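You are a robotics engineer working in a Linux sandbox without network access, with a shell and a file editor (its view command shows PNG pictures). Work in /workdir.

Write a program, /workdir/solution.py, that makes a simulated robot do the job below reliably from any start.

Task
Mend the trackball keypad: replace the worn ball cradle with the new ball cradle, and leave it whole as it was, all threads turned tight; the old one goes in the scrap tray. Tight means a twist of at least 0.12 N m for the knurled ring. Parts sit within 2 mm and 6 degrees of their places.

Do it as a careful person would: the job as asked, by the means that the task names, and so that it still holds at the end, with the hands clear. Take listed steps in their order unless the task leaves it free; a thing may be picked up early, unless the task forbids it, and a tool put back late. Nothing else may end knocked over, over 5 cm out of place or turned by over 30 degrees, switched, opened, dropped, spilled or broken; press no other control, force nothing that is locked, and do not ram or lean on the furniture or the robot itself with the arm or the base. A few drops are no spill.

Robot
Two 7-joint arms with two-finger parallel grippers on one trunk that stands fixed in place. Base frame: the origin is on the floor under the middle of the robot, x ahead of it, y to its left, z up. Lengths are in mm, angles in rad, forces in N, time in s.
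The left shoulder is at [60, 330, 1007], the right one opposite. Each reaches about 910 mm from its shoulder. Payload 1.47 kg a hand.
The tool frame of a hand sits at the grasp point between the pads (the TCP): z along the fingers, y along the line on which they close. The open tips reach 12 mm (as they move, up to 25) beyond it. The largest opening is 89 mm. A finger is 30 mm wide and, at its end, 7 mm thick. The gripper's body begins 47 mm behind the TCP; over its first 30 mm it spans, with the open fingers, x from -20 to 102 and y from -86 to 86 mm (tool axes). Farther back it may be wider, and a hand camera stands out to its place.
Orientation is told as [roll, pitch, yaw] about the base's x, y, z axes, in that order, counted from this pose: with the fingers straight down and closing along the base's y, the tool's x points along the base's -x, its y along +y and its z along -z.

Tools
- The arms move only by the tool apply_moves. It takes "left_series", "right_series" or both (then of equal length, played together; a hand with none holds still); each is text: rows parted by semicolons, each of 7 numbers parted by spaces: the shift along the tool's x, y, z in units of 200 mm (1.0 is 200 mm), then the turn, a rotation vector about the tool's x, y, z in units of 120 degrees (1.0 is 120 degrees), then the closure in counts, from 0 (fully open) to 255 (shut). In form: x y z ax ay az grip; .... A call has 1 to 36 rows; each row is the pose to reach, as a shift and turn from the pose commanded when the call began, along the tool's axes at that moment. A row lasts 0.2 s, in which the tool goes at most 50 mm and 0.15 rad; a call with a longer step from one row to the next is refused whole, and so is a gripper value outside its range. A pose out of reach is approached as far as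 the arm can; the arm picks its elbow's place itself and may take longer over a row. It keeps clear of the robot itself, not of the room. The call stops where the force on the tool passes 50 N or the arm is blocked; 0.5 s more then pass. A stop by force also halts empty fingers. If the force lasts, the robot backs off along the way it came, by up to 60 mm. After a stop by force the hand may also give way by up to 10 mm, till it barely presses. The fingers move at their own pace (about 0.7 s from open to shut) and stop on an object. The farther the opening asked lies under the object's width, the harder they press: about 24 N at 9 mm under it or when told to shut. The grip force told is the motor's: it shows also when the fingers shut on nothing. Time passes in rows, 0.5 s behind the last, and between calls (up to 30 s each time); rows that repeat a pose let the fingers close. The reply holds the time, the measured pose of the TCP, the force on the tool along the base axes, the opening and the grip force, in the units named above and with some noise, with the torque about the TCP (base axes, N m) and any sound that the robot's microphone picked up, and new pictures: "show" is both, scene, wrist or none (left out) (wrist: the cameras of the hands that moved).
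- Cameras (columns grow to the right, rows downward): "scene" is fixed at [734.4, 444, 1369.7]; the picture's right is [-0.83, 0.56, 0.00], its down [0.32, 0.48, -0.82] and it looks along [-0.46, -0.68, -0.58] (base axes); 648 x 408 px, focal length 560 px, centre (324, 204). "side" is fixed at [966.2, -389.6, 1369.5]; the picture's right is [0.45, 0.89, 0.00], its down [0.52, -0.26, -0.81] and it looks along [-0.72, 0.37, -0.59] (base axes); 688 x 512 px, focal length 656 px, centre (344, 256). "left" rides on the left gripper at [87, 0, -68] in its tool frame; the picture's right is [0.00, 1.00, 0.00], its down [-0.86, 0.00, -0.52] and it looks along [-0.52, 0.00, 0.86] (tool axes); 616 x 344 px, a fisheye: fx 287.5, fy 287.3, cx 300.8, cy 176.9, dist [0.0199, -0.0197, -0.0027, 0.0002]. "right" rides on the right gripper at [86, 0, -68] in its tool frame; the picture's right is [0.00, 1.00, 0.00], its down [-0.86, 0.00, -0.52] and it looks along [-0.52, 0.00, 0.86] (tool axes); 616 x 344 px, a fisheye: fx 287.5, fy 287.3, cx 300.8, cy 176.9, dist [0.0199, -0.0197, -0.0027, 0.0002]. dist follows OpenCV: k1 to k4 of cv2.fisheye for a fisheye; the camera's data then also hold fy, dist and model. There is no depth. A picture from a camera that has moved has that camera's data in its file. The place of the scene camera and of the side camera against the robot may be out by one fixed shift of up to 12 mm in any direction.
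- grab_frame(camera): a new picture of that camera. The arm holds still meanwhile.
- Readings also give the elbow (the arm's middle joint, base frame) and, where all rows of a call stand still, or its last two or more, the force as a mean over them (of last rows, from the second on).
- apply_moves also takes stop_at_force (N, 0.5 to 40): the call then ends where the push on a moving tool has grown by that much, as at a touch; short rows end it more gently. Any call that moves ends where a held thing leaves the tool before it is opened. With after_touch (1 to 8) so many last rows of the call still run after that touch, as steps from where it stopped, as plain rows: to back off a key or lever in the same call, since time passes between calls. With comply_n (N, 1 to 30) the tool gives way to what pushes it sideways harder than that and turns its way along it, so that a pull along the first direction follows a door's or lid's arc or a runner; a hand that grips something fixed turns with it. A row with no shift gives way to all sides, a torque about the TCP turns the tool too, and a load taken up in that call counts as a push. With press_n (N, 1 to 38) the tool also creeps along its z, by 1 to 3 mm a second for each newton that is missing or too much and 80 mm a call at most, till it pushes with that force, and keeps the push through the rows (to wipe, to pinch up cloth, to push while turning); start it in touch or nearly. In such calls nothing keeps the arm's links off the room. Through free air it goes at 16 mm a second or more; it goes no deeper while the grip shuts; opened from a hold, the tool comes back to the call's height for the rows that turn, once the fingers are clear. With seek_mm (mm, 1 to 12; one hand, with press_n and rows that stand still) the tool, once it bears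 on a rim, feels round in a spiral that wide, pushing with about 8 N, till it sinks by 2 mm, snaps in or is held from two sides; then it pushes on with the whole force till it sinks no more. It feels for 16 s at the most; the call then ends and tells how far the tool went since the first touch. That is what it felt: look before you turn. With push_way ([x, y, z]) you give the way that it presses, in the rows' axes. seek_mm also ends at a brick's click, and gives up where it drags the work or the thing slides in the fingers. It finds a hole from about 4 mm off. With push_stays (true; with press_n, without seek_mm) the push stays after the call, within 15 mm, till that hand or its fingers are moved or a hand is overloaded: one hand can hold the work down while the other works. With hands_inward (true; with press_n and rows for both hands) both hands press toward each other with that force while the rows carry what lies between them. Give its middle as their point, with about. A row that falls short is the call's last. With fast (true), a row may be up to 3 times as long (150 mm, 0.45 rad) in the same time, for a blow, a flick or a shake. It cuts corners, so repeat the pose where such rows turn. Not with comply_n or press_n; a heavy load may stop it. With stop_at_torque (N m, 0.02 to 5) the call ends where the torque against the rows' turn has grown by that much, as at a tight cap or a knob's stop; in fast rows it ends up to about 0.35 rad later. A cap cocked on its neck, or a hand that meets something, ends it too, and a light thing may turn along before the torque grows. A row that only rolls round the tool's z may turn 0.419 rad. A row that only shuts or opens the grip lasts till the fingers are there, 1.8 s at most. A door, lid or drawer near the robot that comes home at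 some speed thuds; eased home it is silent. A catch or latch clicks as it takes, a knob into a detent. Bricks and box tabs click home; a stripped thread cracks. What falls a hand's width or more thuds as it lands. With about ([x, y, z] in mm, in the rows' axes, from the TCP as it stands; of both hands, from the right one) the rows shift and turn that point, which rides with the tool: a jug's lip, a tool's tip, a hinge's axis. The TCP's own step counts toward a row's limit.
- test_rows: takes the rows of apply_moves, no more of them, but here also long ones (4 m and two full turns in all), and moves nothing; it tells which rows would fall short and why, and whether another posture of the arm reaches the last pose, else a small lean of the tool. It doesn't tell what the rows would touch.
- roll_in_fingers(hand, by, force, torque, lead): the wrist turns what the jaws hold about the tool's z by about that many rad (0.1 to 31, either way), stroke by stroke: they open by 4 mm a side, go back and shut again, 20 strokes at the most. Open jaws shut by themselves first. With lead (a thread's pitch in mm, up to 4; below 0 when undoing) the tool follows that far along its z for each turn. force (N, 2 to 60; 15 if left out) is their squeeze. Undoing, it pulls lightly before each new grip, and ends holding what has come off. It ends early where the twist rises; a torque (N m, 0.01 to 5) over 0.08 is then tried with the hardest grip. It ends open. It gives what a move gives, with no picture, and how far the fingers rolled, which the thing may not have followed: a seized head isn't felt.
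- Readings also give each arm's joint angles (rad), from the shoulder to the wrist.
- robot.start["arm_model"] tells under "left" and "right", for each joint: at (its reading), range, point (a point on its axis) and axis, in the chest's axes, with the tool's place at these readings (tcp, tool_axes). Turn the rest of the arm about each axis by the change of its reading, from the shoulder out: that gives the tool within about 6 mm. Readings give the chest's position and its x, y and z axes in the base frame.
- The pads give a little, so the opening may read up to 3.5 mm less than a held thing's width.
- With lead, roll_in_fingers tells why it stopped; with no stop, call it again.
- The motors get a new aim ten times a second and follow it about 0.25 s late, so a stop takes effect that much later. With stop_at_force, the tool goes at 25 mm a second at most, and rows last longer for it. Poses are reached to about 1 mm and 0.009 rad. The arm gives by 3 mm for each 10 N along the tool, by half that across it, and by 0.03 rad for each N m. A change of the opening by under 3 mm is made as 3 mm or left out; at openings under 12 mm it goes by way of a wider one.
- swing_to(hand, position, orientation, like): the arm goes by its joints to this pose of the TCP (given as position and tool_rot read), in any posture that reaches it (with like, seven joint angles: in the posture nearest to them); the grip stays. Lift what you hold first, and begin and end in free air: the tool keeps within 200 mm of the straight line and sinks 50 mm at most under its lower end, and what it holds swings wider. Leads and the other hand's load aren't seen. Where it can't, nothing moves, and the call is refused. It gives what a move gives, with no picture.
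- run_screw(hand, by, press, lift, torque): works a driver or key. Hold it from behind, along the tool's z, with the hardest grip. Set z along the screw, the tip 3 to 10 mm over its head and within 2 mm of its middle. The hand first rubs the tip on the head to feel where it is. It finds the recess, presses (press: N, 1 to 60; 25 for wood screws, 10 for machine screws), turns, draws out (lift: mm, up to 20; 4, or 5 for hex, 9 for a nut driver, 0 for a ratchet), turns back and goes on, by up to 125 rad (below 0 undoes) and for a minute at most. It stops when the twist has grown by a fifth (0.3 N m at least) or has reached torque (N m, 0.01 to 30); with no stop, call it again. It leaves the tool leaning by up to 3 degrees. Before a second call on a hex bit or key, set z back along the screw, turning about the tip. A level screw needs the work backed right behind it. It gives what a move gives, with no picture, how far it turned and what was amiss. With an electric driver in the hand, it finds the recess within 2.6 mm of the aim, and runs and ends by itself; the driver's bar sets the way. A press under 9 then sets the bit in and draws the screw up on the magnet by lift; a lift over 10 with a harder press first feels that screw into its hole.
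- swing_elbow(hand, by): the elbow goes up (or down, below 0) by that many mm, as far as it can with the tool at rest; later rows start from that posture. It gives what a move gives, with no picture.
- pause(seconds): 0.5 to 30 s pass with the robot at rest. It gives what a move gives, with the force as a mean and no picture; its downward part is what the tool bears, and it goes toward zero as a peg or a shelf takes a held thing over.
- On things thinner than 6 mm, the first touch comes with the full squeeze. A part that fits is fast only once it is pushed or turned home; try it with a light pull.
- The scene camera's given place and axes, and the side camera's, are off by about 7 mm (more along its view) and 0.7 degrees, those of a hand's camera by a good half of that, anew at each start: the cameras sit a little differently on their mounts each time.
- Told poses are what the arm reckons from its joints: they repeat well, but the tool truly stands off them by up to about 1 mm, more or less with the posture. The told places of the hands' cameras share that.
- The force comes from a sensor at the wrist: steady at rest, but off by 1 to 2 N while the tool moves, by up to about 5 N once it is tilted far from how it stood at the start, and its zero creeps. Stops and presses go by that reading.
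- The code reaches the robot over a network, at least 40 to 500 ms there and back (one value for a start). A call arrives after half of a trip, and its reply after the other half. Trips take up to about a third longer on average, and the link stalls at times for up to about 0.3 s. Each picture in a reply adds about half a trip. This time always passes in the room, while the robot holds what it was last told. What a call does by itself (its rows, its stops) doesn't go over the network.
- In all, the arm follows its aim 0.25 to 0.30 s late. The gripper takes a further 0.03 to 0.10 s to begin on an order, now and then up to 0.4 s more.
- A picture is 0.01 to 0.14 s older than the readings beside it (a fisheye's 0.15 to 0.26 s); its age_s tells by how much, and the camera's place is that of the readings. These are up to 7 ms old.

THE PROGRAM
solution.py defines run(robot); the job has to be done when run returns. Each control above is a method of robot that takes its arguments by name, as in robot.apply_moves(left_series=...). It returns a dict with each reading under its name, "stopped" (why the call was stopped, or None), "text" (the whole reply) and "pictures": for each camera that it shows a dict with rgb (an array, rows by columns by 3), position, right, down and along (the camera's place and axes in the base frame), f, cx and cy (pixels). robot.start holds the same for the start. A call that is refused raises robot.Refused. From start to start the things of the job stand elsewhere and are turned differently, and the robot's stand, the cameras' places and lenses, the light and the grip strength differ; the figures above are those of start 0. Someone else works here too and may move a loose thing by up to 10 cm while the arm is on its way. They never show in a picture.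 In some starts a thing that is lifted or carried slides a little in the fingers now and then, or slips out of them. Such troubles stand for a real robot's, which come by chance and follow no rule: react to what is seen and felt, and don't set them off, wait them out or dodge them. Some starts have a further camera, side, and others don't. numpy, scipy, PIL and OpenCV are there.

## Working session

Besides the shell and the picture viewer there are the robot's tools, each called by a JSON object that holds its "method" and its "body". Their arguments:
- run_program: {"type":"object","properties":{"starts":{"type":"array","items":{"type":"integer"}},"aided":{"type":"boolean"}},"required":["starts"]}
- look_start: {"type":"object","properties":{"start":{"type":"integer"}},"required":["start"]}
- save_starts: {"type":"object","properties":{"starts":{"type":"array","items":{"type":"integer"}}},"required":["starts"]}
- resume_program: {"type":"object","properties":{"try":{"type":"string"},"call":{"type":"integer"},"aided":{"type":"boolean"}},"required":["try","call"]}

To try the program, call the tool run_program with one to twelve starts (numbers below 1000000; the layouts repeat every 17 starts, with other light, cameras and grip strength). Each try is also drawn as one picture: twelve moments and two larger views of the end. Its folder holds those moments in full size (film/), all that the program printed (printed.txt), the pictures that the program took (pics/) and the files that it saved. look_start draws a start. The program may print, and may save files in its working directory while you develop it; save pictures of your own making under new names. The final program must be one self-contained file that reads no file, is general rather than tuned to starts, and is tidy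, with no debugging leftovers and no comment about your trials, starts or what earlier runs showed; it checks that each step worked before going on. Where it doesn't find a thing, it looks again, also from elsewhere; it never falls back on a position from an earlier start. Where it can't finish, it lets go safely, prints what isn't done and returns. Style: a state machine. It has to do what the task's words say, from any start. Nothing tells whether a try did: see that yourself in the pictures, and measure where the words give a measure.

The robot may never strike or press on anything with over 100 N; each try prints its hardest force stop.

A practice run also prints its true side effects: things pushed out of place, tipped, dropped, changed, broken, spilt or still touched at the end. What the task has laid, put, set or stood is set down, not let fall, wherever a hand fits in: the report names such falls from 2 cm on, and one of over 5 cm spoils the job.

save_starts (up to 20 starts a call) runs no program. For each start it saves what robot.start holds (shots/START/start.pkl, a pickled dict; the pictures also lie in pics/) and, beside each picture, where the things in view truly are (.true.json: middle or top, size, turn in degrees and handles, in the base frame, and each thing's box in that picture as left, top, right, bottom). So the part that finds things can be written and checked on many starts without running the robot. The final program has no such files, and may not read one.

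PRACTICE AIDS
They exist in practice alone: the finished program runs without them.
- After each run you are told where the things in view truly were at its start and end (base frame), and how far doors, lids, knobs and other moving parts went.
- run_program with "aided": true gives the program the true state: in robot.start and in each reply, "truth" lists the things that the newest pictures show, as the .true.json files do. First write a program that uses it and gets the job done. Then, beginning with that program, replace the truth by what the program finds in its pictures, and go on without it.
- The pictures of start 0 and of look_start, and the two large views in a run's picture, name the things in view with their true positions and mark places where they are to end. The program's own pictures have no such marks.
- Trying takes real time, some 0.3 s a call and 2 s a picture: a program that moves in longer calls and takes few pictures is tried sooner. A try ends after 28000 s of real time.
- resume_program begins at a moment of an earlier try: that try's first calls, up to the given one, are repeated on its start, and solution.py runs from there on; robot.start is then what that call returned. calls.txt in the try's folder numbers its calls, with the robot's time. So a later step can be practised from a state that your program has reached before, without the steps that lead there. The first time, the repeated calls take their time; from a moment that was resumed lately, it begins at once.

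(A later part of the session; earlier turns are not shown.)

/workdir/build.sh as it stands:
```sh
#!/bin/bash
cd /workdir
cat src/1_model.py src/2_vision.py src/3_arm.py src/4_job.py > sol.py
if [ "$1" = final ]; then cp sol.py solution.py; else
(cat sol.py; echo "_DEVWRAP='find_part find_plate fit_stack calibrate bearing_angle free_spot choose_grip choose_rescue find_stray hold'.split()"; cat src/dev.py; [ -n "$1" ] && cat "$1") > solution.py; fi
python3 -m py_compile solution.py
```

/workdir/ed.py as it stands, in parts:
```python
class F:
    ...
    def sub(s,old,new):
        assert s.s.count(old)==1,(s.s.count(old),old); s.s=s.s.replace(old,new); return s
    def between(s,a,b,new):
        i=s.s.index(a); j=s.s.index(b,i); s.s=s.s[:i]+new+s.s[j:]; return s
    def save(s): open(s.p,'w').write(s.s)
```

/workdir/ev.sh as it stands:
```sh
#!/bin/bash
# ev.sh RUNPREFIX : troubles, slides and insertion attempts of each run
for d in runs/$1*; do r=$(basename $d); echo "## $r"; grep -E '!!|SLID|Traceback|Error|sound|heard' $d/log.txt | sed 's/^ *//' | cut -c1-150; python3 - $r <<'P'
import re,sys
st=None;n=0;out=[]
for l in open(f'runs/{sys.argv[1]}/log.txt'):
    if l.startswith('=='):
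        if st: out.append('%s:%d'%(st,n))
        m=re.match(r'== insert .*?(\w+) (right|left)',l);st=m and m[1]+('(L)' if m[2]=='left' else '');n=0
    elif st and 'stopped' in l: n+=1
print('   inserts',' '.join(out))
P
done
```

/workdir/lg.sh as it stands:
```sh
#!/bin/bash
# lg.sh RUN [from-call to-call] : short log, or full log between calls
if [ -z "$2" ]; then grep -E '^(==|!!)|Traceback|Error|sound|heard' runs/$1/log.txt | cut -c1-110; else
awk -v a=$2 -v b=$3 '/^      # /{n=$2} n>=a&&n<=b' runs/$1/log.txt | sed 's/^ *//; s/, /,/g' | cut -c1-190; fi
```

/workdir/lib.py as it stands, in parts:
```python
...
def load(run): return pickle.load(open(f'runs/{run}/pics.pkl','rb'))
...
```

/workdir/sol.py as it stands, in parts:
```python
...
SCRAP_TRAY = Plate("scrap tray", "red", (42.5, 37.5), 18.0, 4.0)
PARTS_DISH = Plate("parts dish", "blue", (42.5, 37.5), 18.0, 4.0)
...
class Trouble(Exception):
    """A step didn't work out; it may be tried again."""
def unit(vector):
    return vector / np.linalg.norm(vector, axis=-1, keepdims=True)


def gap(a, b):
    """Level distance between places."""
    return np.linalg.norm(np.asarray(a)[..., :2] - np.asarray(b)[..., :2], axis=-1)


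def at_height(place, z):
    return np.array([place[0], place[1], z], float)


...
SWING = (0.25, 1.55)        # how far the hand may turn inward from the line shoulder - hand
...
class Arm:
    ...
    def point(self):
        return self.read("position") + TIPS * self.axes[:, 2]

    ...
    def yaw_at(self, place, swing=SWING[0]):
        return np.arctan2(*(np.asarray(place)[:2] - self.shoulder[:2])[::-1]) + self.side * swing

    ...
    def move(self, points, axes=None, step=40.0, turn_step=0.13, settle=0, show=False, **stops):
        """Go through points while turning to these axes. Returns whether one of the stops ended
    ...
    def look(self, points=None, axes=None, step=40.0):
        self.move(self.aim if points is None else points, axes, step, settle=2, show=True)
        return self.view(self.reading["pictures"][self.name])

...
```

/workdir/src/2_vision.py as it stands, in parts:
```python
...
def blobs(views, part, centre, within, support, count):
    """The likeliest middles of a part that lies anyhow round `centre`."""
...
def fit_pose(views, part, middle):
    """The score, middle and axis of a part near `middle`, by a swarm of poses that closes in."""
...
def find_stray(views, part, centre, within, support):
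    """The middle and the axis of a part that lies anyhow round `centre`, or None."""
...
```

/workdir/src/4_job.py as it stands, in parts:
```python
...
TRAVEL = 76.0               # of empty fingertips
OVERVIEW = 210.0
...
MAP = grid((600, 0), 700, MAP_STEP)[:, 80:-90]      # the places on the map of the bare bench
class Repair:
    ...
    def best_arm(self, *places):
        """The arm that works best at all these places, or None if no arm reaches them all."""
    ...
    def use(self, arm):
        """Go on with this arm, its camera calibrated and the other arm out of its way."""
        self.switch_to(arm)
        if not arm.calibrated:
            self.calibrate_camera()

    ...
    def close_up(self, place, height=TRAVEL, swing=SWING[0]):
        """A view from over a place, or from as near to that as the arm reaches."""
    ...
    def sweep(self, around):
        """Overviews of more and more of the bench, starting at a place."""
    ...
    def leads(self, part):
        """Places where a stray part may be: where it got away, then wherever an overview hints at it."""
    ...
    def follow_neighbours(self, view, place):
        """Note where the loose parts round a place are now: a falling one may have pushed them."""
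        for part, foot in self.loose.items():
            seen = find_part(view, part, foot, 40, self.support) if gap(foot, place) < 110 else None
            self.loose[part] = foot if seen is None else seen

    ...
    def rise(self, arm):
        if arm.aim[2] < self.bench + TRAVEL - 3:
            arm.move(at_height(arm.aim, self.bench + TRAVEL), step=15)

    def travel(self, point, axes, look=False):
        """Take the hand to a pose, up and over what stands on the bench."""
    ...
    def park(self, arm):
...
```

View /workdir/start0/pics/000_scene.png

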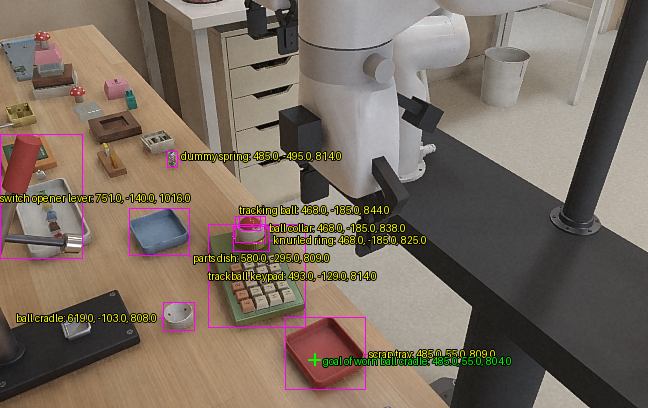

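```bash
cd /workdir && cat > t28.py <<'E'
import json,glob,numpy as np
for s in range(17):
    th={}
    for f in glob.glob(f'shots/{s}/pics/*.true.json'):
        for t in json.load(open(f))['things']: th.setdefault(t['name'],t)
    g=lambda n:(np.array(th[n].get('centre',th[n].get('top'))[:2]).astype(int).tolist() if n in th else None)
    print(s,'kp',g('trackball keypad'),th['trackball keypad']['yaw'],'neck',g('knurled ring'),'tray',g('scrap tray'),'dish',g('parts dish'),'cr',g('ball cradle'),'jug',g('water jug'),'press',g('switch opener lever'),'spring',g('dummy spring'),'drv',g('electric screwdriver'))
E
python3 t28.py; grep -h "free_spot" runs/01[3-7]*/log.txt | awk '{print $NF, $(NF-1), $(NF-2)}' | head -0; for d in runs/01[3-7]*; do echo $d $(grep "free_spot" $d/log.txt | sed 's/.*-> //; s/, 8[0-9.]*\]/]/; s/, 79[0-9.]*\]/]/' | tr '\n' ' '); done
```

```text
0 kp [493, -129] -102.0 neck [468, -185] tray [485, 55] dish [580, -295] cr [619, -103] jug [550, 340] press [751, -140] spring [485, -495] drv [545, 157]
1 kp [585, -13] -74.0 neck [590, -74] tray [444, 30] dish [580, -195] cr [450, -310] jug [550, 440] press [751, -40] spring [485, -395] drv [545, 257]
2 kp [515, 32] -107.0 neck [486, -22] tray [435, 205] dish [530, -145] cr [415, -167] jug [500, 490] press [701, 10] spring [435, -345] drv [495, 307]
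3 kp [643, -25] -91.0 neck [630, -85] tray [585, 155] dish None cr [683, -288] jug None press None spring None drv [645, 257]
4 kp [603, -53] -85.0 neck [597, -114] tray [535, 105] dish [630, -245] cr [503, -145] jug [600, 390] press None spring [535, -445] drv [595, 207]
5 kp [542, -71] -100.0 neck [520, -127] tray [485, 105] dish [580, -245] cr [485, -234] jug None press [751, -90] spring [485, -445] drv None
6 kp [582, 71] -85.0 neck [576, 10] tray [585, 255] dish [680, -95] cr [580, -172] jug [650, 540] press None spring [585, -295] drv [645, 357]
7 kp [508, 66] -85.0 neck [501, 5] tray [485, 255] dish [580, -95] cr [479, -117] jug None press [751, 60] spring [485, -295] drv [545, 357]
8 kp [472, -57] -97.0 neck [453, -115] tray [435, 105] dish [530, -245] cr [403, -260] jug None press [701, -90] spring [435, -445] drv [495, 207]
9 kp [549, 80] -95.0 neck [532, 22] tray [435, 255] dish [530, -95] cr [436, 25] jug [500, 540] press [701, 60] spring [435, -295] drv [495, 357]
10 kp [502, 42] -67.0 neck [514, -18] tray [435, 205] dish [530, -145] cr [435, -131] jug [500, 490] press [701, 10] spring [435, -345] drv [495, 307]
11 kp [610, -31] -67.0 neck [622, -91] tray [535, 155] dish [630, -195] cr [510, -223] jug [600, 440] press None spring [535, -395] drv [595, 257]
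12 kp [532, 43] -86.0 neck [524, -18] tray [485, 205] dish [580, -145] cr [417, 56] jug None press [751, 10] spring [485, -345] drv [545, 307]
13 kp [580, -59] -89.0 neck [570, -120] tray [585, 105] dish [680, -245] cr [603, -215] jug None press None spring [585, -445] drv [645, 207]
14 kp [696, 68] -88.0 neck [686, 8] tray [585, 205] dish [680, -145] cr [599, -18] jug None press None spring [585, -345] drv None
15 kp [677, 95] -81.0 neck [675, 34] tray [585, 255] dish [680, -95] cr [601, -138] jug None press None spring [585, -295] drv None
16 kp [495, -31] -95.0 neck [478, -90] tray [485, 155] dish [580, -195] cr [443, -173] jug [550, 440] press [751, -40] spring [485, -395] drv [545, 257]
runs/013_start1 [496.0, -80.0] [500.0, -108.0] [484.0, -204.0]
runs/013_start14 [584.0, 68.0] [584.0, 68.0] [580.0, -120.0]
runs/013_start15 [588.0, -12.0] [588.0, -28.0] [588.0, 76.0]
runs/013_start3 [580.0, -180.0] [584.0, -176.0] [584.0, -272.0]
runs/013_start6 [680.0, -208.0] [680.0, -208.0]
runs/013_start9 [444.0, 120.0] [444.0, 120.0] [432.0, -72.0]
runs/014_start10 [412.0, -52.0] [420.0, -48.0] [400.0, 28.0]
runs/014_start2 [408.0, 64.0] [408.0, 48.0] [408.0, -88.0]
runs/014_start5 [500.0, -320.0] [476.0, -316.0] [460.0, 16.0]
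runs/014_start6 [588.0, -88.0] [576.0, -88.0] [668.0, -204.0]
runs/014_start7 [524.0, -200.0] [524.0, -196.0] [460.0, -244.0]
runs/014_start8 [452.0, -336.0] [448.0, -212.0] [456.0, -332.0]
runs/015_start11 [512.0, -80.0] [528.0, -120.0] [508.0, -40.0]
runs/015_start12 [480.0, -108.0] [480.0, -112.0] [484.0, -204.0]
runs/015_start13 [552.0, -280.0]
runs/015_start16 [484.0, -252.0] [480.0, -252.0] [560.0, -308.0] [592.0, 112.0] [592.0, -112.0] [452.0, -336.0] [592.0, -48.0] [592.0, 16.0] [544.0, -380.0] [508.0, -184.0] None None [592.0, -104.0]
runs/016_start13 [552.0, -280.0]
runs/016_start16 [484.0, -252.0] [488.0, -248.0] [592.0, 108.0] [592.0, -96.0] [568.0, -308.0]
runs/017_start13
```

```bash
cd /workdir && cat > e1.py <<'E'
from ed import F
F('m').sub("return vector / np.linalg.norm(vector, axis=-1, keepdims=True)","return vector / (np.linalg.norm(vector, axis=-1, keepdims=True) + 1e-12)").save()
j=F('j')
j.sub('''    @staticmethod
    def refuge(part):''','''    def inward(self, place):
        """The nearest place among the job's things. Behind and beside them, tall things may stand."""
        if not self.surveyed:
            return place
        sides = [known[1] for known in (*self.plates.values(), *self.loose.values())]
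        return np.array([min(place[0], self.neck[0] + 50), np.clip(place[1], min(sides) - 60, max(sides) + 60), place[2]])

    @staticmethod
    def refuge(part):''')
j.sub('''        It lies in line with the keypad and the trays: off the bench's edge and off what stands behind.
''','''        It lies in line with the keypad and the trays, and on the near side of the scrap.
''')
j.sub('''        good &= (MAP[..., 0] > min(depths) - 30) & (MAP[..., 0] < max(depths) + 10)
''','''        good &= (MAP[..., 0] > min(depths) - 30) & (MAP[..., 0] < max(depths) + 10)
        scrap = self.plates[SCRAP_TRAY][1]
        good &= (MAP[..., 1] - scrap) * (self.plates[PARTS_DISH][1] - scrap) > 0
''')
j.between('''    def leads(self, part):''','''    def follow_neighbours(''','''    def leads(self, part):
        """Places where a stray part may be: where it got away, then wherever an overview hints at it."""
        tried = [self.strays[part]]
        yield tried[0]
        for view in self.sweep(tried[0]):
            for middle in blobs([view], part, view.eye + [130, 0, 0], 220, self.support, 4):
                near = gap(middle, self.inward(middle)) < 130 and middle[0] > self.neck[0] - 220
                if near and gap(tried[1:] or [[0, 0]], middle).min() > 40 and fit_pose([view], part, middle)[0] > 1.6:
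                    tried.append(middle)
                    yield middle

    def examine(self, part):
        """The middle and the axis of a stray part, from views all round it, and one of these."""
        for place in self.leads(part):
            for _ in range(2):
                station = self.inward(place)
                self.use(self.best_arm(station))
                views = [self.close_up(station, 110, swing) for swing in (1.65, 0.95, SWING[0])]
                found = find_stray(views, part, place, 90, self.support)
                if found is None:
                    break
                offset, place = gap(found[0], place), found[0]
                if offset < 45:
                    self.strays[part] = place
                    self.follow_neighbours(views[-1], place)
                    return *found, views[-1]
        raise Trouble(f"the {part.name} isn't to be seen")

''')
j.between('''    def travel(self, point, axes, look=False):''','''    def park(self, arm):''','''    def travel(self, point, axes, look=False):
        """Take the hand to a pose, up and over what stands on the bench. Outside the job's things
        it keeps its height, and where that is low it goes slowly and by touch."""
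        arm, floor = self.arm, self.bench + TRAVEL
        far = gap(arm.aim, point) > 20
        if gap(arm.aim, point) > 8 or np.abs(axes - arm.aim_axes).max() > 0.1:
            self.rise(arm)
        if far and gap(arm.aim, self.inward(arm.aim)) > 10:
            arm.move(self.inward(arm.aim))
        over = at_height(point, max(point[2], min(arm.aim[2], floor)))
        points = [at_height(arm.aim, max(arm.aim[2], min(point[2], floor))), self.inward(over), over, point]
        if far and gap(*points[1:3]) > 0 and point[2] < self.bench + OVERVIEW:
            arm.move(points[:2], axes)
            if arm.move(points[2:], step=5, stop_at_force=3.5):
                arm.move(points[1], step=10)
                raise Trouble("the hand met something beyond the job's things")
            points = point
        return arm.look(points, axes) if look else arm.move(points, axes)

''')
j.save()
E
cat ed.py; python3 e1.py && grep -n "inward" src/4_job.py
```

```text
class F:
    def __init__(s,n): s.p='/workdir/src/'+{'m':'1_model.py','v':'2_vision.py','a':'3_arm.py','j':'4_job.py','d':'dev.py'}[n]; s.s=open(s.p).read()
    def sub(s,old,new):
        assert s.s.count(old)==1,(s.s.count(old),old); s.s=s.s.replace(old,new); return s
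    def between(s,a,b,new):
        i=s.s.index(a); j=s.s.index(b,i); s.s=s.s[:i]+new+s.s[j:]; return s
    def save(s): open(s.p,'w').write(s.s)
359:    def inward(self, place):
507:        inward, yaw = unit(at_height(arm.shoulder - point, 0)), arm.yaw_at(point, swing)
509:            point = point + 10 * inward
595:                near = gap(middle, self.inward(middle)) < 130 and middle[0] > self.neck[0] - 220
604:                station = self.inward(place)
648:        if far and gap(arm.aim, self.inward(arm.aim)) > 10:
649:            arm.move(self.inward(arm.aim))
651:        points = [at_height(arm.aim, max(arm.aim[2], min(point[2], floor))), self.inward(over), over, point]
```

```bash
cd /workdir && cat > e1.py <<'E'
from ed import F
j=F('j')
j.sub('''        if not self.surveyed:
            return place
        sides = [known[1] for known in (*self.plates.values(), *self.loose.values())]
        return np.array([min(place[0], self.neck[0] + 50), np.clip(place[1], min(sides) - 60, max(sides) + 60), place[2]])
''','''        if len(self.plates) < 3:
            return place
        sides = [known[1] for known in (*self.plates.values(), *self.loose.values())]
        return np.clip(place, [-np.inf, min(sides) - 60, -np.inf], [self.neck[0] + 50, max(sides) + 60, np.inf])
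''')
j.between('''    def travel(self, point, axes, look=False):''','''    def park(self, arm):''','''    def travel(self, point, axes, look=False):
        """Take the hand to a pose, up and over what stands on the bench. Outside the job's things
        it keeps its height, and where that is low it goes out slowly and by touch."""
        arm, floor = self.arm, self.bench + TRAVEL
        if gap(arm.aim, point) > 8 or np.abs(axes - arm.aim_axes).max() > 0.1:
            self.rise(arm)
        start = at_height(arm.aim, max(arm.aim[2], min(point[2], floor)))
        over = at_height(point, max(point[2], min(arm.aim[2], floor)))
        way_in = [start, self.inward(start), self.inward(over)] if gap(start, over) > 20 else [start, over]
        points = [*way_in, over, point]
        if gap(way_in[-1], over) > 0 and point[2] < self.bench + OVERVIEW:
            arm.move(way_in, axes)
            if arm.move([over, point], step=5, stop_at_force=3.5):
                arm.move(way_in[-1], step=10)
                raise Trouble("the hand met something beyond the job's things")
            points = point
        return arm.look(points, axes) if look else arm.move(points, axes)

''')
j.sub('''        inward, yaw = unit(at_height(arm.shoulder - point, 0)), arm.yaw_at(point, swing)''','''        nearer, yaw = unit(at_height(arm.shoulder - point, 0)), arm.yaw_at(point, swing)''')
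j.sub("point = point + 10 * inward","point = point + 10 * nearer")
j.save()
E
python3 e1.py && ./build.sh
```

```text
(no output)
```

{"method": "run_program", "body": {"starts": [28,30,31,32,33], "aided": true}}

```text
start 28: the program ran to its end; ended at 486 s after 243 calls; force stops 0; side effects: none; picture: runs/021_start28/film.png
truly, at the start (base frame, mm): trackball keypad middle [610.0, -31.0, 814.0], turned -67.0 degrees; ball cradle middle [510.0, -223.0, 808.0], turned 147.0 degrees; tracking ball middle [622.0, -91.0, 844.0], turned -67.0 degrees; ball collar middle [622.0, -91.0, 838.0], turned -67.0 degrees; knurled ring middle [622.0, -91.0, 825.0], turned -67.0 degrees; scrap tray inside top [535.0, 155.0, 804.0], turned -90.0 degrees; scrap tray middle [535.0, 155.0, 809.0], turned -90.0 degrees; electric screwdriver middle [595.0, 257.0, 808.0], turned -10.0 degrees; dummy spring middle [535.0, -395.0, 814.0], turned -90.0 degrees; parts dish middle [630.0, -195.0, 809.0], turned -90.0 degrees
truly, at the end (base frame, mm): trackball keypad middle [610.0, -32.0, 814.0], turned -67.0 degrees; ball cradle middle [622.0, -91.0, 830.0], turned 173.0 degrees; tracking ball middle [622.0, -91.0, 844.0], turned -68.0 degrees; ball collar middle [622.0, -91.0, 838.0], turned -68.0 degrees; knurled ring middle [622.0, -91.0, 825.0], turned 136.0 degrees; worn ball cradle middle [537.0, 155.0, 812.0], turned -76.0 degrees; scrap tray inside top [535.0, 155.0, 804.0], turned -90.0 degrees; water jug middle [600.0, 440.0, 884.0], turned 90.0 degrees; giant switch housing middle [535.0, -475.0, 812.0], turned -87.0 degrees; dummy spring middle [535.0, -395.0, 814.0], turned -90.0 degrees; lamp plinth middle [590.0, -590.0, 810.0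], turned -90.0 degrees; light module middle [635.0, -481.0, 819.0], turned -90.0 degrees; contact leaf middle [635.0, -431.0, 819.0], turned -90.0 degrees
truly, parts that move: switch opener lever turns from 60 (shut) to 0 (open) degrees: 60 at the start, 60 to 60 on the way, 60 at the end
The ring is tight at 0.21 N m.
The keypad is mended, and the worn cradle is in the scrap tray.

start 30: the program ran to its end; ended at 565 s after 258 calls; force stops 0; side effects: none; picture: runs/021_start30/film.png
truly, at the start (base frame, mm): trackball keypad middle [580.0, -59.0, 814.0], turned -89.0 degrees; ball cradle middle [603.0, -215.0, 808.0], turned -175.0 degrees; tracking ball middle [570.0, -120.0, 844.0], turned -89.0 degrees; ball collar middle [570.0, -120.0, 838.0], turned -89.0 degrees; knurled ring middle [570.0, -120.0, 825.0], turned -89.0 degrees; scrap tray inside top [585.0, 105.0, 804.0], turned -90.0 degrees; scrap tray middle [585.0, 105.0, 809.0], turned -90.0 degrees; electric screwdriver middle [645.0, 207.0, 808.0], turned -10.0 degrees; water jug middle [650.0, 390.0, 884.0], turned 90.0 degrees
truly, at the end (base frame, mm): trackball keypad middle [580.0, -60.0, 814.0], turned -89.0 degrees; ball cradle middle [570.0, -119.0, 830.0], turned 151.0 degrees; tracking ball middle [570.0, -119.0, 844.0], turned -164.0 degrees; ball collar middle [570.0, -119.0, 838.0], turned -90.0 degrees; knurled ring middle [570.0, -120.0, 825.0], turned 39.0 degrees; worn ball cradle middle [584.0, 106.0, 812.0], turned -101.0 degrees; scrap tray inside top [585.0, 105.0, 804.0], turned -90.0 degrees; dummy spring middle [585.0, -445.0, 814.0], turned -90.0 degrees; giant switch housing middle [585.0, -525.0, 812.0], turned -87.0 degrees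; water jug middle [650.0, 390.0, 884.0], turned 90.0 degrees
truly, parts that move: switch opener lever turns from 60 (shut) to 0 (open) degrees: 60 at the start, 60 to 60 on the way, 60 at the end
The ring is tight at 0.22 N m.
The keypad is mended, and the worn cradle is in the scrap tray.

start 31: the program ran to its end; ended at 635 s after 322 calls; force stops 0; side effects: none; picture: runs/021_start31/film.png
truly, at the start (base frame, mm): trackball keypad middle [696.0, 68.0, 814.0], turned -88.0 degrees; ball cradle middle [599.0, -18.0, 808.0], turned -90.0 degrees; tracking ball middle [686.0, 8.0, 844.0], turned -88.0 degrees; ball collar middle [686.0, 8.0, 838.0], turned -88.0 degrees; knurled ring middle [686.0, 8.0, 825.0], turned -88.0 degrees; scrap tray inside top [585.0, 205.0, 804.0], turned -90.0 degrees; scrap tray middle [585.0, 205.0, 809.0], turned -90.0 degrees; electric screwdriver middle [645.0, 307.0, 808.0], turned -10.0 degrees; water jug middle [650.0, 490.0, 884.0], turned 90.0 degrees; dummy spring middle [585.0, -345.0, 814.0], turned -90.0 degrees
truly, at the end (base frame, mm): trackball keypad middle [696.0, 68.0, 814.0], turned -88.0 degrees; ball cradle middle [686.0, 7.0, 830.0], turned -89.0 degrees; tracking ball middle [686.0, 7.0, 844.0], turned -92.0 degrees; ball collar middle [687.0, 8.0, 838.0], turned -88.0 degrees; knurled ring middle [686.0, 8.0, 825.0], turned 98.0 degrees; worn ball cradle middle [587.0, 203.0, 812.0], turned -74.0 degrees; scrap tray inside top [585.0, 205.0, 804.0], turned -90.0 degrees; giant switch housing middle [585.0, -425.0, 812.0], turned -87.0 degrees; water jug middle [650.0, 490.0, 884.0], turned 90.0 degrees; dummy spring middle [585.0, -345.0, 814.0], turned -90.0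 degrees
truly, parts that move: switch opener lever turns from 60 (shut) to 0 (open) degrees: 60 at the start, 60 to 60 on the way, 60 at the end
verify: the tracking ball doesn't sit right
The ring is tight at 0.22 N m.
The keypad is mended, and the worn cradle is in the scrap tray.

start 32: the program ran to its end; ended at 705 s after 369 calls; force stops 0; side effects: none; picture: runs/021_start32/film.png
truly, at the start (base frame, mm): trackball keypad middle [677.0, 95.0, 814.0], turned -81.0 degrees; ball cradle middle [601.0, -138.0, 808.0], turned -58.0 degrees; tracking ball middle [675.0, 34.0, 844.0], turned -81.0 degrees; ball collar middle [675.0, 34.0, 838.0], turned -81.0 degrees; knurled ring middle [675.0, 34.0, 825.0], turned -81.0 degrees; scrap tray inside top [585.0, 255.0, 804.0], turned -90.0 degrees; dummy spring middle [585.0, -295.0, 814.0], turned -90.0 degrees; parts dish middle [680.0, -95.0, 809.0], turned -90.0 degrees; giant switch housing middle [585.0, -375.0, 812.0], turned -87.0 degrees; contact leaf middle [685.0, -331.0, 819.0], turned -90.0 degrees; slotted holder middle [685.0, -355.0, 806.0], turned -90.0 degrees; light module middle [685.0, -381.0, 819.0], turned -90.0 degrees; switch opener lever middle [851.0, 60.0, 1016.0], turned to 60.0 degrees (shut 60.0, open 0.0); scrap tray middle [585.0, 255.0, 809.0], turned -90.0 degrees; keyboard switch middle [820.0, -159.0, 812.0], turned -84.0 degrees; keyboard switch middle [821.0, -195.0, 812.0], turned -89.0 degrees
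truly, at the end (base frame, mm): trackball keypad middle [678.0, 95.0, 814.0], turned -81.0 degrees; ball cradle middle [676.0, 34.0, 830.0], turned -80.0 degrees; tracking ball middle [676.0, 34.0, 844.0], turned -85.0 degrees; ball collar middle [676.0, 34.0, 838.0], turned -81.0 degrees; knurled ring middle [675.0, 34.0, 825.0], turned 105.0 degrees; worn ball cradle middle [587.0, 255.0, 812.0], turned -64.0 degrees; scrap tray inside top [585.0, 255.0, 804.0], turned -90.0 degrees; giant switch housing middle [585.0, -375.0, 812.0], turned -87.0 degrees; water jug middle [650.0, 540.0, 884.0], turned 90.0 degrees; dummy spring middle [585.0, -295.0, 814.0], turned -90.0 degrees
truly, parts that move: switch opener lever turns from 60 (shut) to 0 (open) degrees: 60 at the start, 60 to 60 on the way, 60 at the end
insert: the ball collar has slid in the fingers
The ring is tight at 0.21 N m.
The keypad is mended, and the worn cradle is in the scrap tray.

start 33: the program ran to its end; ended at 611 s after 288 calls; force stops 0; side effects: none; picture: runs/021_start33/film.png
truly, at the start (base frame, mm): trackball keypad middle [495.0, -31.0, 814.0], turned -95.0 degrees; ball cradle middle [443.0, -173.0, 808.0], turned -43.0 degrees; tracking ball middle [478.0, -90.0, 844.0], turned -95.0 degrees; ball collar middle [478.0, -90.0, 838.0], turned -95.0 degrees; knurled ring middle [478.0, -90.0, 825.0], turned -95.0 degrees; scrap tray inside top [485.0, 155.0, 804.0], turned -90.0 degrees; parts dish middle [580.0, -195.0, 809.0], turned -90.0 degrees; scrap tray middle [485.0, 155.0, 809.0], turned -90.0 degrees; dummy spring middle [485.0, -395.0, 814.0], turned -90.0 degrees; electric screwdriver middle [545.0, 257.0, 808.0], turned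 -10.0 degrees; contact leaf middle [585.0, -431.0, 819.0], turned -90.0 degrees; giant switch housing middle [485.0, -475.0, 812.0], turned -87.0 degrees; switch opener lever middle [751.0, -40.0, 1016.0], turned to 60.0 degrees (shut 60.0, open 0.0); slotted holder middle [585.0, -455.0, 806.0], turned -90.0 degrees; light module middle [585.0, -481.0, 819.0], turned -90.0 degrees; keyboard switch middle [720.0, -259.0, 812.0], turned -84.0 degrees
truly, at the end (base frame, mm): trackball keypad middle [495.0, -31.0, 814.0], turned -95.0 degrees; ball cradle middle [478.0, -89.0, 830.0], turned -94.0 degrees; tracking ball middle [478.0, -89.0, 844.0], turned -96.0 degrees; ball collar middle [478.0, -89.0, 838.0], turned -95.0 degrees; knurled ring middle [478.0, -90.0, 825.0], turned 108.0 degrees; worn ball cradle middle [486.0, 156.0, 812.0], turned -111.0 degrees; scrap tray inside top [485.0, 155.0, 804.0], turned -90.0 degrees; water jug middle [550.0, 440.0, 884.0], turned 90.0 degrees; giant switch housing middle [485.0, -475.0, 812.0], turned -87.0 degrees; dummy spring middle [485.0, -395.0, 814.0], turned -90.0 degrees; lamp plinth middle [540.0, -590.0, 810.0], turned -90.0 degrees; light module middle [585.0, -481.0, 819.0], turned -90.0 degrees; contact leaf middle [585.0, -431.0, 819.0], turned -90.0 degrees; slotted holder middle [585.0, -455.0, 806.0], turned -90.0 degrees; electric screwdriver middle [545.0, 257.0, 808.0], turned -10.0 degrees
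truly, parts that move: switch opener lever turns from 60 (shut) to 0 (open) degrees: 60 at the start, 60 to 60 on the way, 60 at the end
insert: the new ball cradle has slid in the fingers
insert: the new ball cradle has slid in the fingers
The ring is tight at 0.21 N m.
The keypad is mended, and the worn cradle is in the scrap tray.
```

```bash
cd /workdir && cp -r src src_ctx5a && ./ev.sh 021 && ./lg.sh 021_start31 | sed -n 1,60p
```

```text
## 021_start28
   inserts cradle:1 ball:1 collar:1 ring:1
## 021_start30
   inserts cradle:1 ball:1 collar:3 ring:1
## 021_start31
INHAND ball collar [0.92, 0.13, 0.47] tilt 0.9 SLID
!! TROUBLE the tracking ball doesn't sit right call 193
   inserts cradle:1 ball:1 collar:3 ring:1
## 021_start32
INHAND ball collar [1.29, 0.1, 0.13] tilt 0.7 SLID
!! TROUBLE the ball collar has slid in the fingers call 204
   inserts cradle:2 ball:1 collar:0 collar:9 ring:4
## 021_start33
INHAND new ball cradle [-0.84, -0.58, -0.56] tilt 1.4 SLID
!! TROUBLE the new ball cradle has slid in the fingers call 136
INHAND new ball cradle [-1.17, 0.25, -0.25] tilt 1.5 SLID
!! TROUBLE the new ball cradle has slid in the fingers call 155
   inserts cradle:0 cradle:0 cradle:1 ball:1 collar:1 ring:1
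== survey  right call 0 t 0.0
== unscrew knurled ring right call 18 t 48.1
== set_down knurled ring right call 104 t 207.3
== verify knurled ring right call 110 t 221.1
== fetch ball collar right call 112 t 224.1
== set_down ball collar right call 119 t 236.9
== verify ball collar right call 125 t 251.6
== fetch tracking ball right call 126 t 253.0
== set_down tracking ball right call 132 t 263.4
== verify tracking ball right call 138 t 276.6
== fetch worn ball cradle right call 139 t 278.1
== set_down worn ball cradle left call 154 t 312.8
== verify worn ball cradle left call 160 t 327.5
== fetch new ball cradle left call 161 t 328.8
== insert new ball cradle right call 171 t 350.0
== verify new ball cradle right call 177 t 362.5
== fetch tracking ball right call 178 t 364.0
== insert tracking ball right call 186 t 379.0
== verify tracking ball right call 192 t 391.6
!! TROUBLE the tracking ball doesn't sit right call 193
== recover tracking ball right call 193 t 392.9
== rescue tracking ball right call 193 t 392.9
== fetch ball collar right call 196 t 401.0
== insert ball collar right call 204 t 417.2
== verify ball collar right call 216 t 442.8
== fetch knurled ring right call 217 t 444.3
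== insert knurled ring right call 225 t 458.2
== verify knurled ring right call 232 t 479.6
== tighten knurled ring right call 233 t 481.1
== inspect knurled ring right call 318 t 619.8
```

View /workdir/runs/021_start31/film.png

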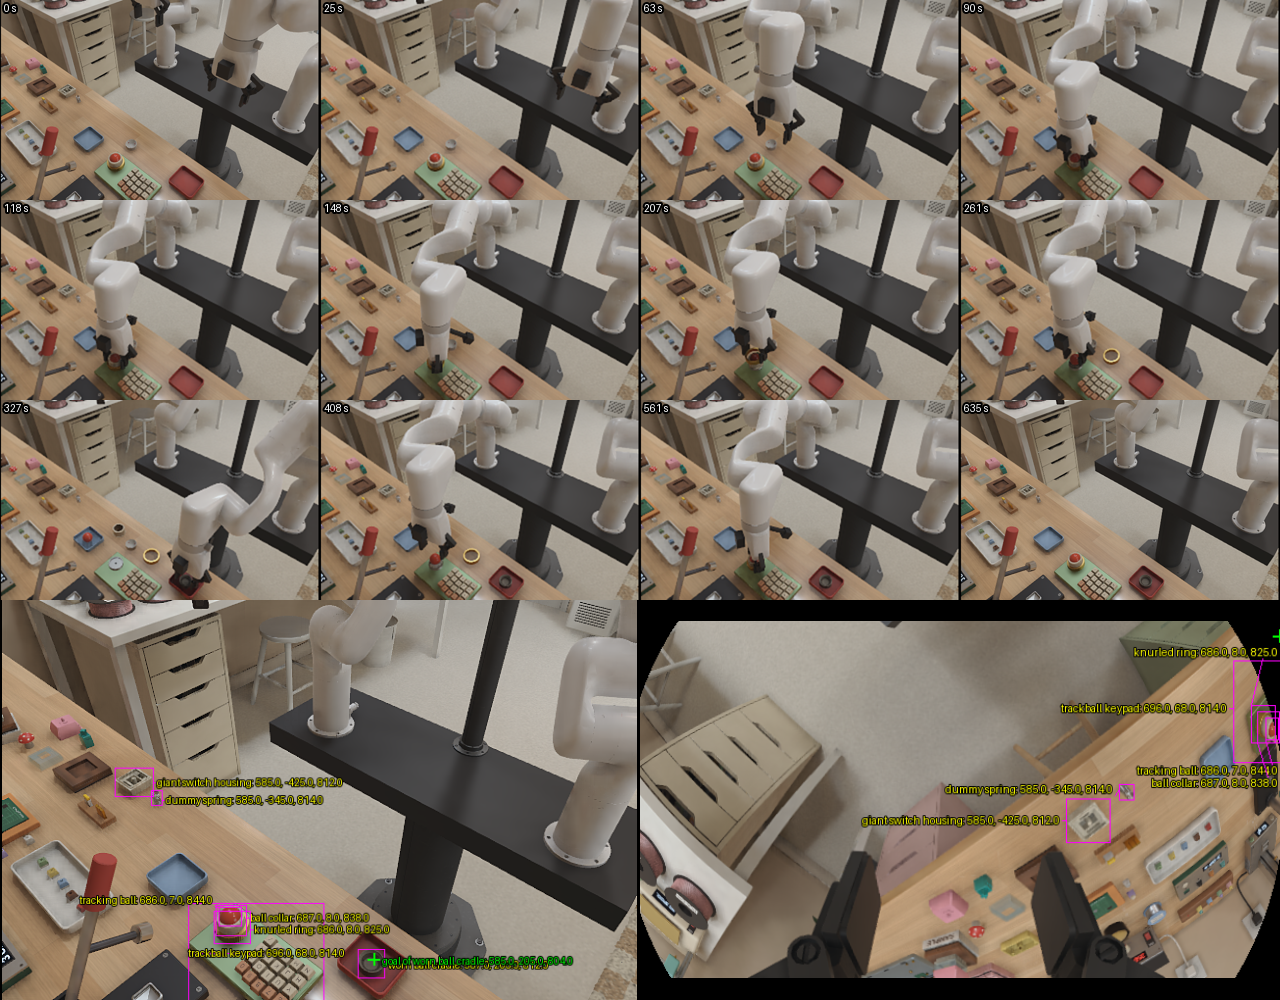

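```bash
cd /workdir && ./lg.sh 021_start31 190 197 | cut -c1-150; echo; ./lg.sh 021_start32 196 262 | grep -v "TRUE\|^pic" | sed 's/ J \[[^]]*\]//' | cut -c1-150
```

```text
# 190 r [684.6,6.8,873.5] [0.0,-0.05,0.242] F [-0.3,-0.2,-0.5] Tz 0.01 w 34.0 J [0.31,1.0,0.42,0.86,-0.38,1.29,-2.75]  
TRUE ball cradle [686.0,7.0,830.0] -89.0 0
TRUE tracking ball [686.0,7.0,844.0] -91.0 0
# 191 r [685.0,7.1,868.4] [0.0,-0.05,0.242] F [-0.1,-0.2,0.9] Tz 0.02 w 34.0 J [0.31,1.0,0.42,0.87,-0.38,1.28,-2.74] stopped in row 11: F 
# 192 r [685.0,7.1,868.3] [0.0,-0.05,0.242] F [-0.3,-0.1,0.4] Tz 0.02 w 43.5 J [0.31,1.0,0.42,0.87,-0.38,1.28,-2.74]  
== verify tracking ball right call 192 t 391.6
# 193 r [685.3,6.3,898.7] [0.0,-0.05,0.242] F [0.0,-0.2,0.1] Tz 0.01 w 43.5 J [0.32,1.0,0.42,0.78,-0.37,1.36,-2.76]  
pic 48
!! TROUBLE the tracking ball doesn't sit right call 193
== recover tracking ball right call 193 t 392.9
== rescue tracking ball right call 193 t 392.9
# 194 r [660.1,-7.1,932.9] [-0.002,-0.005,-1.155] F [0.0,-0.2,0.0] Tz 0.01 w 65.6 J [0.39,0.87,0.23,0.88,-0.18,1.42,-1.42]  
pic 49
# 195 r [682.3,8.2,933.2] [0.002,-0.154,-0.455] F [-0.3,-0.4,-0.1] Tz 0.02 w 65.6 J [0.41,0.91,0.28,0.83,-0.36,1.35,-2.04]  
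pic 50
# 196 r [683.1,6.2,933.2] [0.004,-0.108,0.243] F [-0.1,-0.3,0.1] Tz 0.03 w 65.6 J [0.3,0.89,0.44,0.9,-0.38,1.31,-2.74]  
pic 51
find_stray .. tracking ball [685.87,6.94,800.14] 90 support -> ([684.91,7.1,844.84] [0.0,0.0,1.0])
== fetch ball collar right call 196 t 401.0
# 197 r [583.4,-96.6,873.0] [0.002,-0.002,0.171] F [-0.2,0.0,0.0] Tz 0.01 w 65.6 J [0.0,0.48,0.49,1.74,-0.26,0.99,-2.72]  
pic 52
find_part ball collar [583.01,-96.42,800.14] 130 support -> [584.11,-95.56,800.14]
choose_grip ball collar [584.11,-95.56,800.14] [685.87,6.94,800.14] -> (0.25 0.25 0.05)

# 196 r [673.7,33.8,899.0] [0.0,-0.103,0.29] F [0.2,-0.2,0.0] Tz -0.01 w 65.5  
find_plate keypad [680.22,95.33,4.83] 120 800.40 -> [682.22,98.83,4.85]
fit_stack (new ball cradle tracking ball) [678.69,37.75,800.4] -> ([675.23,34.81,800.4] 18.00 1.91)
# 197 r [568.5,99.6,873.1] [0.004,0.002,0.448] F [0.7,-0.3,-0.4] Tz -0.02 w 65.5  
find_part ball collar [568.41,100.12,800.4] 130 support -> [569.07,100.17,800.4]
# 198 r [568.1,99.8,899.3] [0.004,0.0,0.448] F [0.4,0.5,-0.4] Tz -0.02 w 55.7  
# 199 r [566.9,99.6,873.4] [-0.002,-0.103,0.452] F [0.4,0.1,-0.9] Tz -0.02 w 55.7  
# 200 r [567.3,98.8,831.9] [-0.002,-0.101,0.452] F [0.2,0.6,0.1] Tz -0.02 w 55.7  
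# 201 r [567.1,98.7,832.5] [0.0,-0.101,0.452] F [0.2,0.5,0.3] Tz -0.02 w 42.3  
hold ball collar [569.07,100.17,800.4] -> None
# 202 r [567.1,98.7,837.9] [0.0,-0.101,0.452] F [0.6,0.6,-0.5] Tz -0.03 w 42.3  
== insert ball collar right call 202 t 406.4
# 203 r [566.6,99.0,874.8] [0.0,-0.101,0.452] F [0.1,-0.1,-0.5] Tz -0.02 w 42.3  
# 204 r [673.0,34.0,899.7] [-0.005,-0.107,0.286] F [0.7,-0.1,-0.2] Tz -0.02 w 42.3  
INHAND ball collar [1.29,0.1,0.13] tilt 0.7 SLID
!! TROUBLE the ball collar has slid in the fingers call 204
== recover ball collar right call 204 t 412.2
== set_down ball collar right call 204 t 412.2
free_spot [674.29,34.32,867.35] (.) False -> [560.0,-76.0,800.4]
# 205 r [672.8,34.1,900.3] [-0.004,-0.107,0.286] F [0.9,-0.2,-0.8] Tz -0.01 w 42.3  
# 206 r [559.2,-76.1,874.9] [0.0,-0.108,0.222] F [0.0,0.4,-0.9] Tz -0.03 w 42.3  
INHAND ball collar [-0.26,0.15,0.0] tilt 0.7 
# 207 r [558.6,-76.8,875.0] [0.0,-0.108,0.222] F [-0.1,0.3,-1.1] Tz -0.02 w 42.3  
# 208 r [558.8,-76.2,838.8] [0.0,-0.108,0.222] F [0.5,0.0,-0.1] Tz -0.01 w 42.3  
# 209 r [558.6,-76.3,832.5] [0.0,-0.108,0.222] F [0.5,0.5,0.1] Tz -0.01 w 42.3 stopped in row 11: F 
# 210 r [558.6,-76.3,832.5] [0.0,-0.108,0.222] F [0.6,0.4,0.0] Tz -0.01 w 51.5  
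== verify ball collar right call 210 t 426.6
# 211 r [558.7,-76.5,899.1] [0.0,-0.108,0.222] F [0.5,0.5,0.0] Tz -0.02 w 65.5  
# 212 r [559.8,-76.4,873.1] [-0.002,-0.002,0.222] F [0.6,-0.2,0.3] Tz -0.01 w 65.5  
find_part ball collar [560.13,-75.69,800.4] 130 support -> [559.97,-75.97,800.4]
== fetch ball collar right call 212 t 429.6
# 213 r [559.7,-76.3,873.2] [-0.002,-0.003,0.222] F [0.5,-0.2,0.2] Tz -0.02 w 65.5  
find_part ball collar [559.97,-75.97,800.4] 130 support -> [559.99,-75.9,800.4]
choose_grip ball collar [559.99,-75.9,800.4] [675.23,34.81,800.4] -> (0.25 0.25 0.10)
# 214 r [560.1,-75.9,899.2] [-0.002,-0.003,0.222] F [0.8,-0.2,-0.1] Tz -0.02 w 65.5  
# 215 r [672.9,34.2,899.8] [0.002,-0.101,0.284] F [1.0,0.4,-0.1] Tz -0.02 w 65.5  
find_plate keypad [678.76,95.89,4.85] 120 800.40 -> [683.76,97.89,4.85]
fit_stack (new ball cradle tracking ball) [680.23,36.81,800.4] -> ([676.75,34.38,800.4] 18.00 1.85)
# 216 r [559.8,-76.2,873.6] [0.0,0.003,0.219] F [0.7,0.4,-0.4] Tz -0.02 w 65.5  
find_part ball collar [559.99,-75.9,800.4] 130 support -> [559.93,-75.83,800.4]
# 217 r [560.0,-76.3,899.4] [0.0,0.003,0.219] F [0.4,0.5,-0.2] Tz -0.01 w 54.7  
# 218 r [558.3,-76.4,873.5] [0.002,-0.103,0.218] F [0.9,0.4,-0.7] Tz -0.02 w 54.7  
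# 219 r [557.8,-76.4,832.5] [0.002,-0.103,0.22] F [0.2,0.6,-0.1] Tz -0.02 w 54.7  
# 220 r [557.8,-76.4,832.7] [0.002,-0.103,0.22] F [0.1,0.7,0.2] Tz -0.01 w 42.3  
hold ball collar [559.93,-75.83,800.4] -> None
# 221 r [557.5,-76.4,838.0] [0.002,-0.103,0.22] F [0.6,0.5,-0.5] Tz -0.03 w 42.3  
== insert ball collar right call 221 t 444.7
# 222 r [557.7,-76.1,874.5] [0.002,-0.103,0.22] F [0.5,0.3,0.0] Tz -0.02 w 42.3  
# 223 r [674.5,33.7,899.9] [-0.003,-0.11,0.288] F [0.7,-0.2,-0.2] Tz -0.01 w 42.3  
INHAND ball collar [-0.0,0.01,0.0] tilt 0.4 
# 224 r [674.0,34.0,873.9] [-0.003,-0.11,0.288] F [0.5,0.6,0.1] Tz -0.02 w 42.3  
# 225 r [674.0,34.2,874.2] [-0.002,-0.11,0.288] F [0.5,0.6,0.1] Tz -0.02 w 42.3  
# 226 r [674.2,34.1,870.6] [-0.002,-0.11,0.288] F [0.4,0.4,0.6] Tz -0.02 w 42.3 stopped in row 8: F 
# 227 r [674.0,34.1,872.7] [-0.002,-0.11,0.288] F [0.6,0.4,-0.6] Tz -0.01 w 42.3  
# 228 r [675.5,34.1,872.5] [-0.002,-0.11,0.288] F [0.3,0.4,-0.3] Tz -0.02 w 42.3  
# 229 r [675.1,33.9,870.8] [-0.002,-0.11,0.288] F [0.6,0.3,0.7] Tz -0.01 w 42.3 stopped in row 7: F 
# 230 r [675.1,33.8,872.4] [-0.002,-0.11,0.288] F [0.4,0.3,-0.5] Tz -0.02 w 42.3  
# 231 r [674.0,34.0,873.0] [-0.002,-0.11,0.288] F [0.4,0.3,-0.3] Tz -0.02 w 42.3  
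# 232 r [673.6,34.0,869.8] [-0.002,-0.11,0.288] F [0.1,0.3,-0.2] Tz -0.02 w 42.3 stopped in row 7: F 
# 233 r [673.7,34.1,872.6] [-0.002,-0.11,0.288] F [0.4,0.4,0.1] Tz -0.02 w 42.3  
# 234 r [674.9,34.7,872.1] [-0.002,-0.11,0.288] F [0.1,0.4,-0.4] Tz -0.02 w 42.3  
# 235 r [675.1,34.7,871.0] [-0.002,-0.11,0.288] F [0.6,0.7,0.8] Tz -0.02 w 42.3 stopped in row 7: F 
# 236 r [674.8,34.5,872.4] [-0.002,-0.11,0.288] F [0.4,0.4,-0.3] Tz -0.02 w 42.3  
# 237 r [674.3,33.6,872.4] [-0.002,-0.11,0.288] F [0.6,0.1,-0.6] Tz -0.02 w 42.3  
# 238 r [674.4,33.9,870.8] [-0.002,-0.11,0.288] F [0.8,-0.1,0.3] Tz -0.02 w 42.3 stopped in row 7: F 
# 239 r [674.3,33.6,872.7] [-0.002,-0.11,0.288] F [0.3,0.2,-0.6] Tz -0.01 w 42.3  
# 240 r [674.2,35.0,872.5] [-0.003,-0.11,0.288] F [0.7,0.2,-0.6] Tz -0.02 w 42.3  
# 241 r [674.2,34.8,870.8] [-0.002,-0.11,0.288] F [0.4,0.4,0.5] Tz -0.02 w 42.3 stopped in row 7: F 
# 242 r [674.0,34.9,872.6] [-0.002,-0.11,0.288] F [0.4,0.0,-0.3] Tz -0.01 w 42.3  
# 243 r [675.0,32.8,872.3] [-0.002,-0.11,0.288] F [0.7,0.7,-0.5] Tz -0.03 w 42.3  
# 244 r [675.3,33.1,870.7] [-0.002,-0.11,0.288] F [0.3,0.3,0.3] Tz -0.02 w 42.3 stopped in row 5: F 
# 245 r [674.9,33.0,872.9] [-0.002,-0.11,0.288] F [0.4,0.2,-0.6] Tz -0.03 w 42.3  
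# 246 r [676.6,34.2,872.9] [-0.002,-0.11,0.288] F [-0.1,-0.2,-0.3] Tz -0.02 w 42.3  
# 247 r [676.1,34.3,870.8] [-0.002,-0.11,0.288] F [0.3,0.5,0.2] Tz -0.01 w 42.3 stopped in row 5: F 
# 248 r [676.7,34.9,872.3] [-0.002,-0.11,0.288] F [-0.5,0.5,-0.3] Tz -0.02 w 42.3  
# 249 r [673.5,33.6,873.6] [-0.002,-0.111,0.288] F [0.3,0.8,-0.4] Tz -0.03 w 42.3  
# 250 r [673.4,33.7,858.8] [-0.002,-0.109,0.288] F [0.4,0.1,0.1] Tz -0.01 w 42.3 stopped in row 25: F 
# 251 r [673.4,33.7,858.8] [-0.002,-0.109,0.288] F [0.5,0.6,-0.4] Tz -0.01 w 51.5  
== verify ball collar right call 251 t 498.2
# 252 r [673.1,34.3,899.0] [-0.002,-0.109,0.288] F [0.3,0.2,-0.3] Tz -0.02 w 51.5  
== fetch knurled ring right call 252 t 499.7
# 253 r [580.2,9.7,873.5] [0.002,-0.002,0.324] F [0.4,0.6,-0.3] Tz -0.01 w 65.5  
find_part knurled ring [580.29,9.25,800.4] 130 support -> [580.06,9.19,800.4]
choose_grip knurled ring [580.06,9.19,800.4] [676.75,34.38,800.4] -> (0.25 0.25 0.10)
# 254 r [580.8,9.9,899.4] [0.003,-0.002,0.324] F [0.6,0.6,-0.2] Tz -0.02 w 65.5  
# 255 r [674.3,33.9,899.3] [0.005,-0.103,0.283] F [0.1,0.7,0.1] Tz -0.02 w 66.0  
find_plate keypad [680.28,95.47,4.85] 120 800.40 -> [682.28,98.97,4.85]
fit_stack (new ball cradle tracking ball ball collar) [678.75,37.88,800.4] -> ([676.13,34.54,800.4] 18.00 1.84)
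# 256 r [580.4,9.6,873.2] [0.0,0.003,0.334] F [0.7,0.7,-0.3] Tz -0.01 w 65.5  
find_part knurled ring [580.06,9.19,800.4] 130 support -> [580.13,9.34,800.4]
# 257 r [580.3,9.0,899.5] [0.0,0.002,0.334] F [0.4,0.5,-0.2] Tz -0.01 w 65.5  
# 258 r [578.2,8.3,873.5] [0.0,-0.106,0.33] F [0.0,0.1,0.0] Tz -0.02 w 65.5  
# 259 r [578.5,8.5,825.9] [0.0,-0.105,0.33] F [0.2,0.1,-0.5] Tz -0.01 w 65.5  
# 260 r [578.4,8.6,826.1] [0.0,-0.106,0.33] F [0.1,0.8,0.2] Tz -0.02 w 54.7  
hold knurled ring [580.13,9.34,800.4] -> None
# 261 r [578.1,8.5,830.7] [0.0,-0.105,0.33] F [0.3,0.7,-0.9] Tz -0.02 w 54.7  
== insert knurled ring right call 261 t 515.5
# 262 r [578.0,8.7,868.8] [0.0,-0.105,0.33] F [0.2,0.4,-1.2] Tz -0.02 w 54.7  
```

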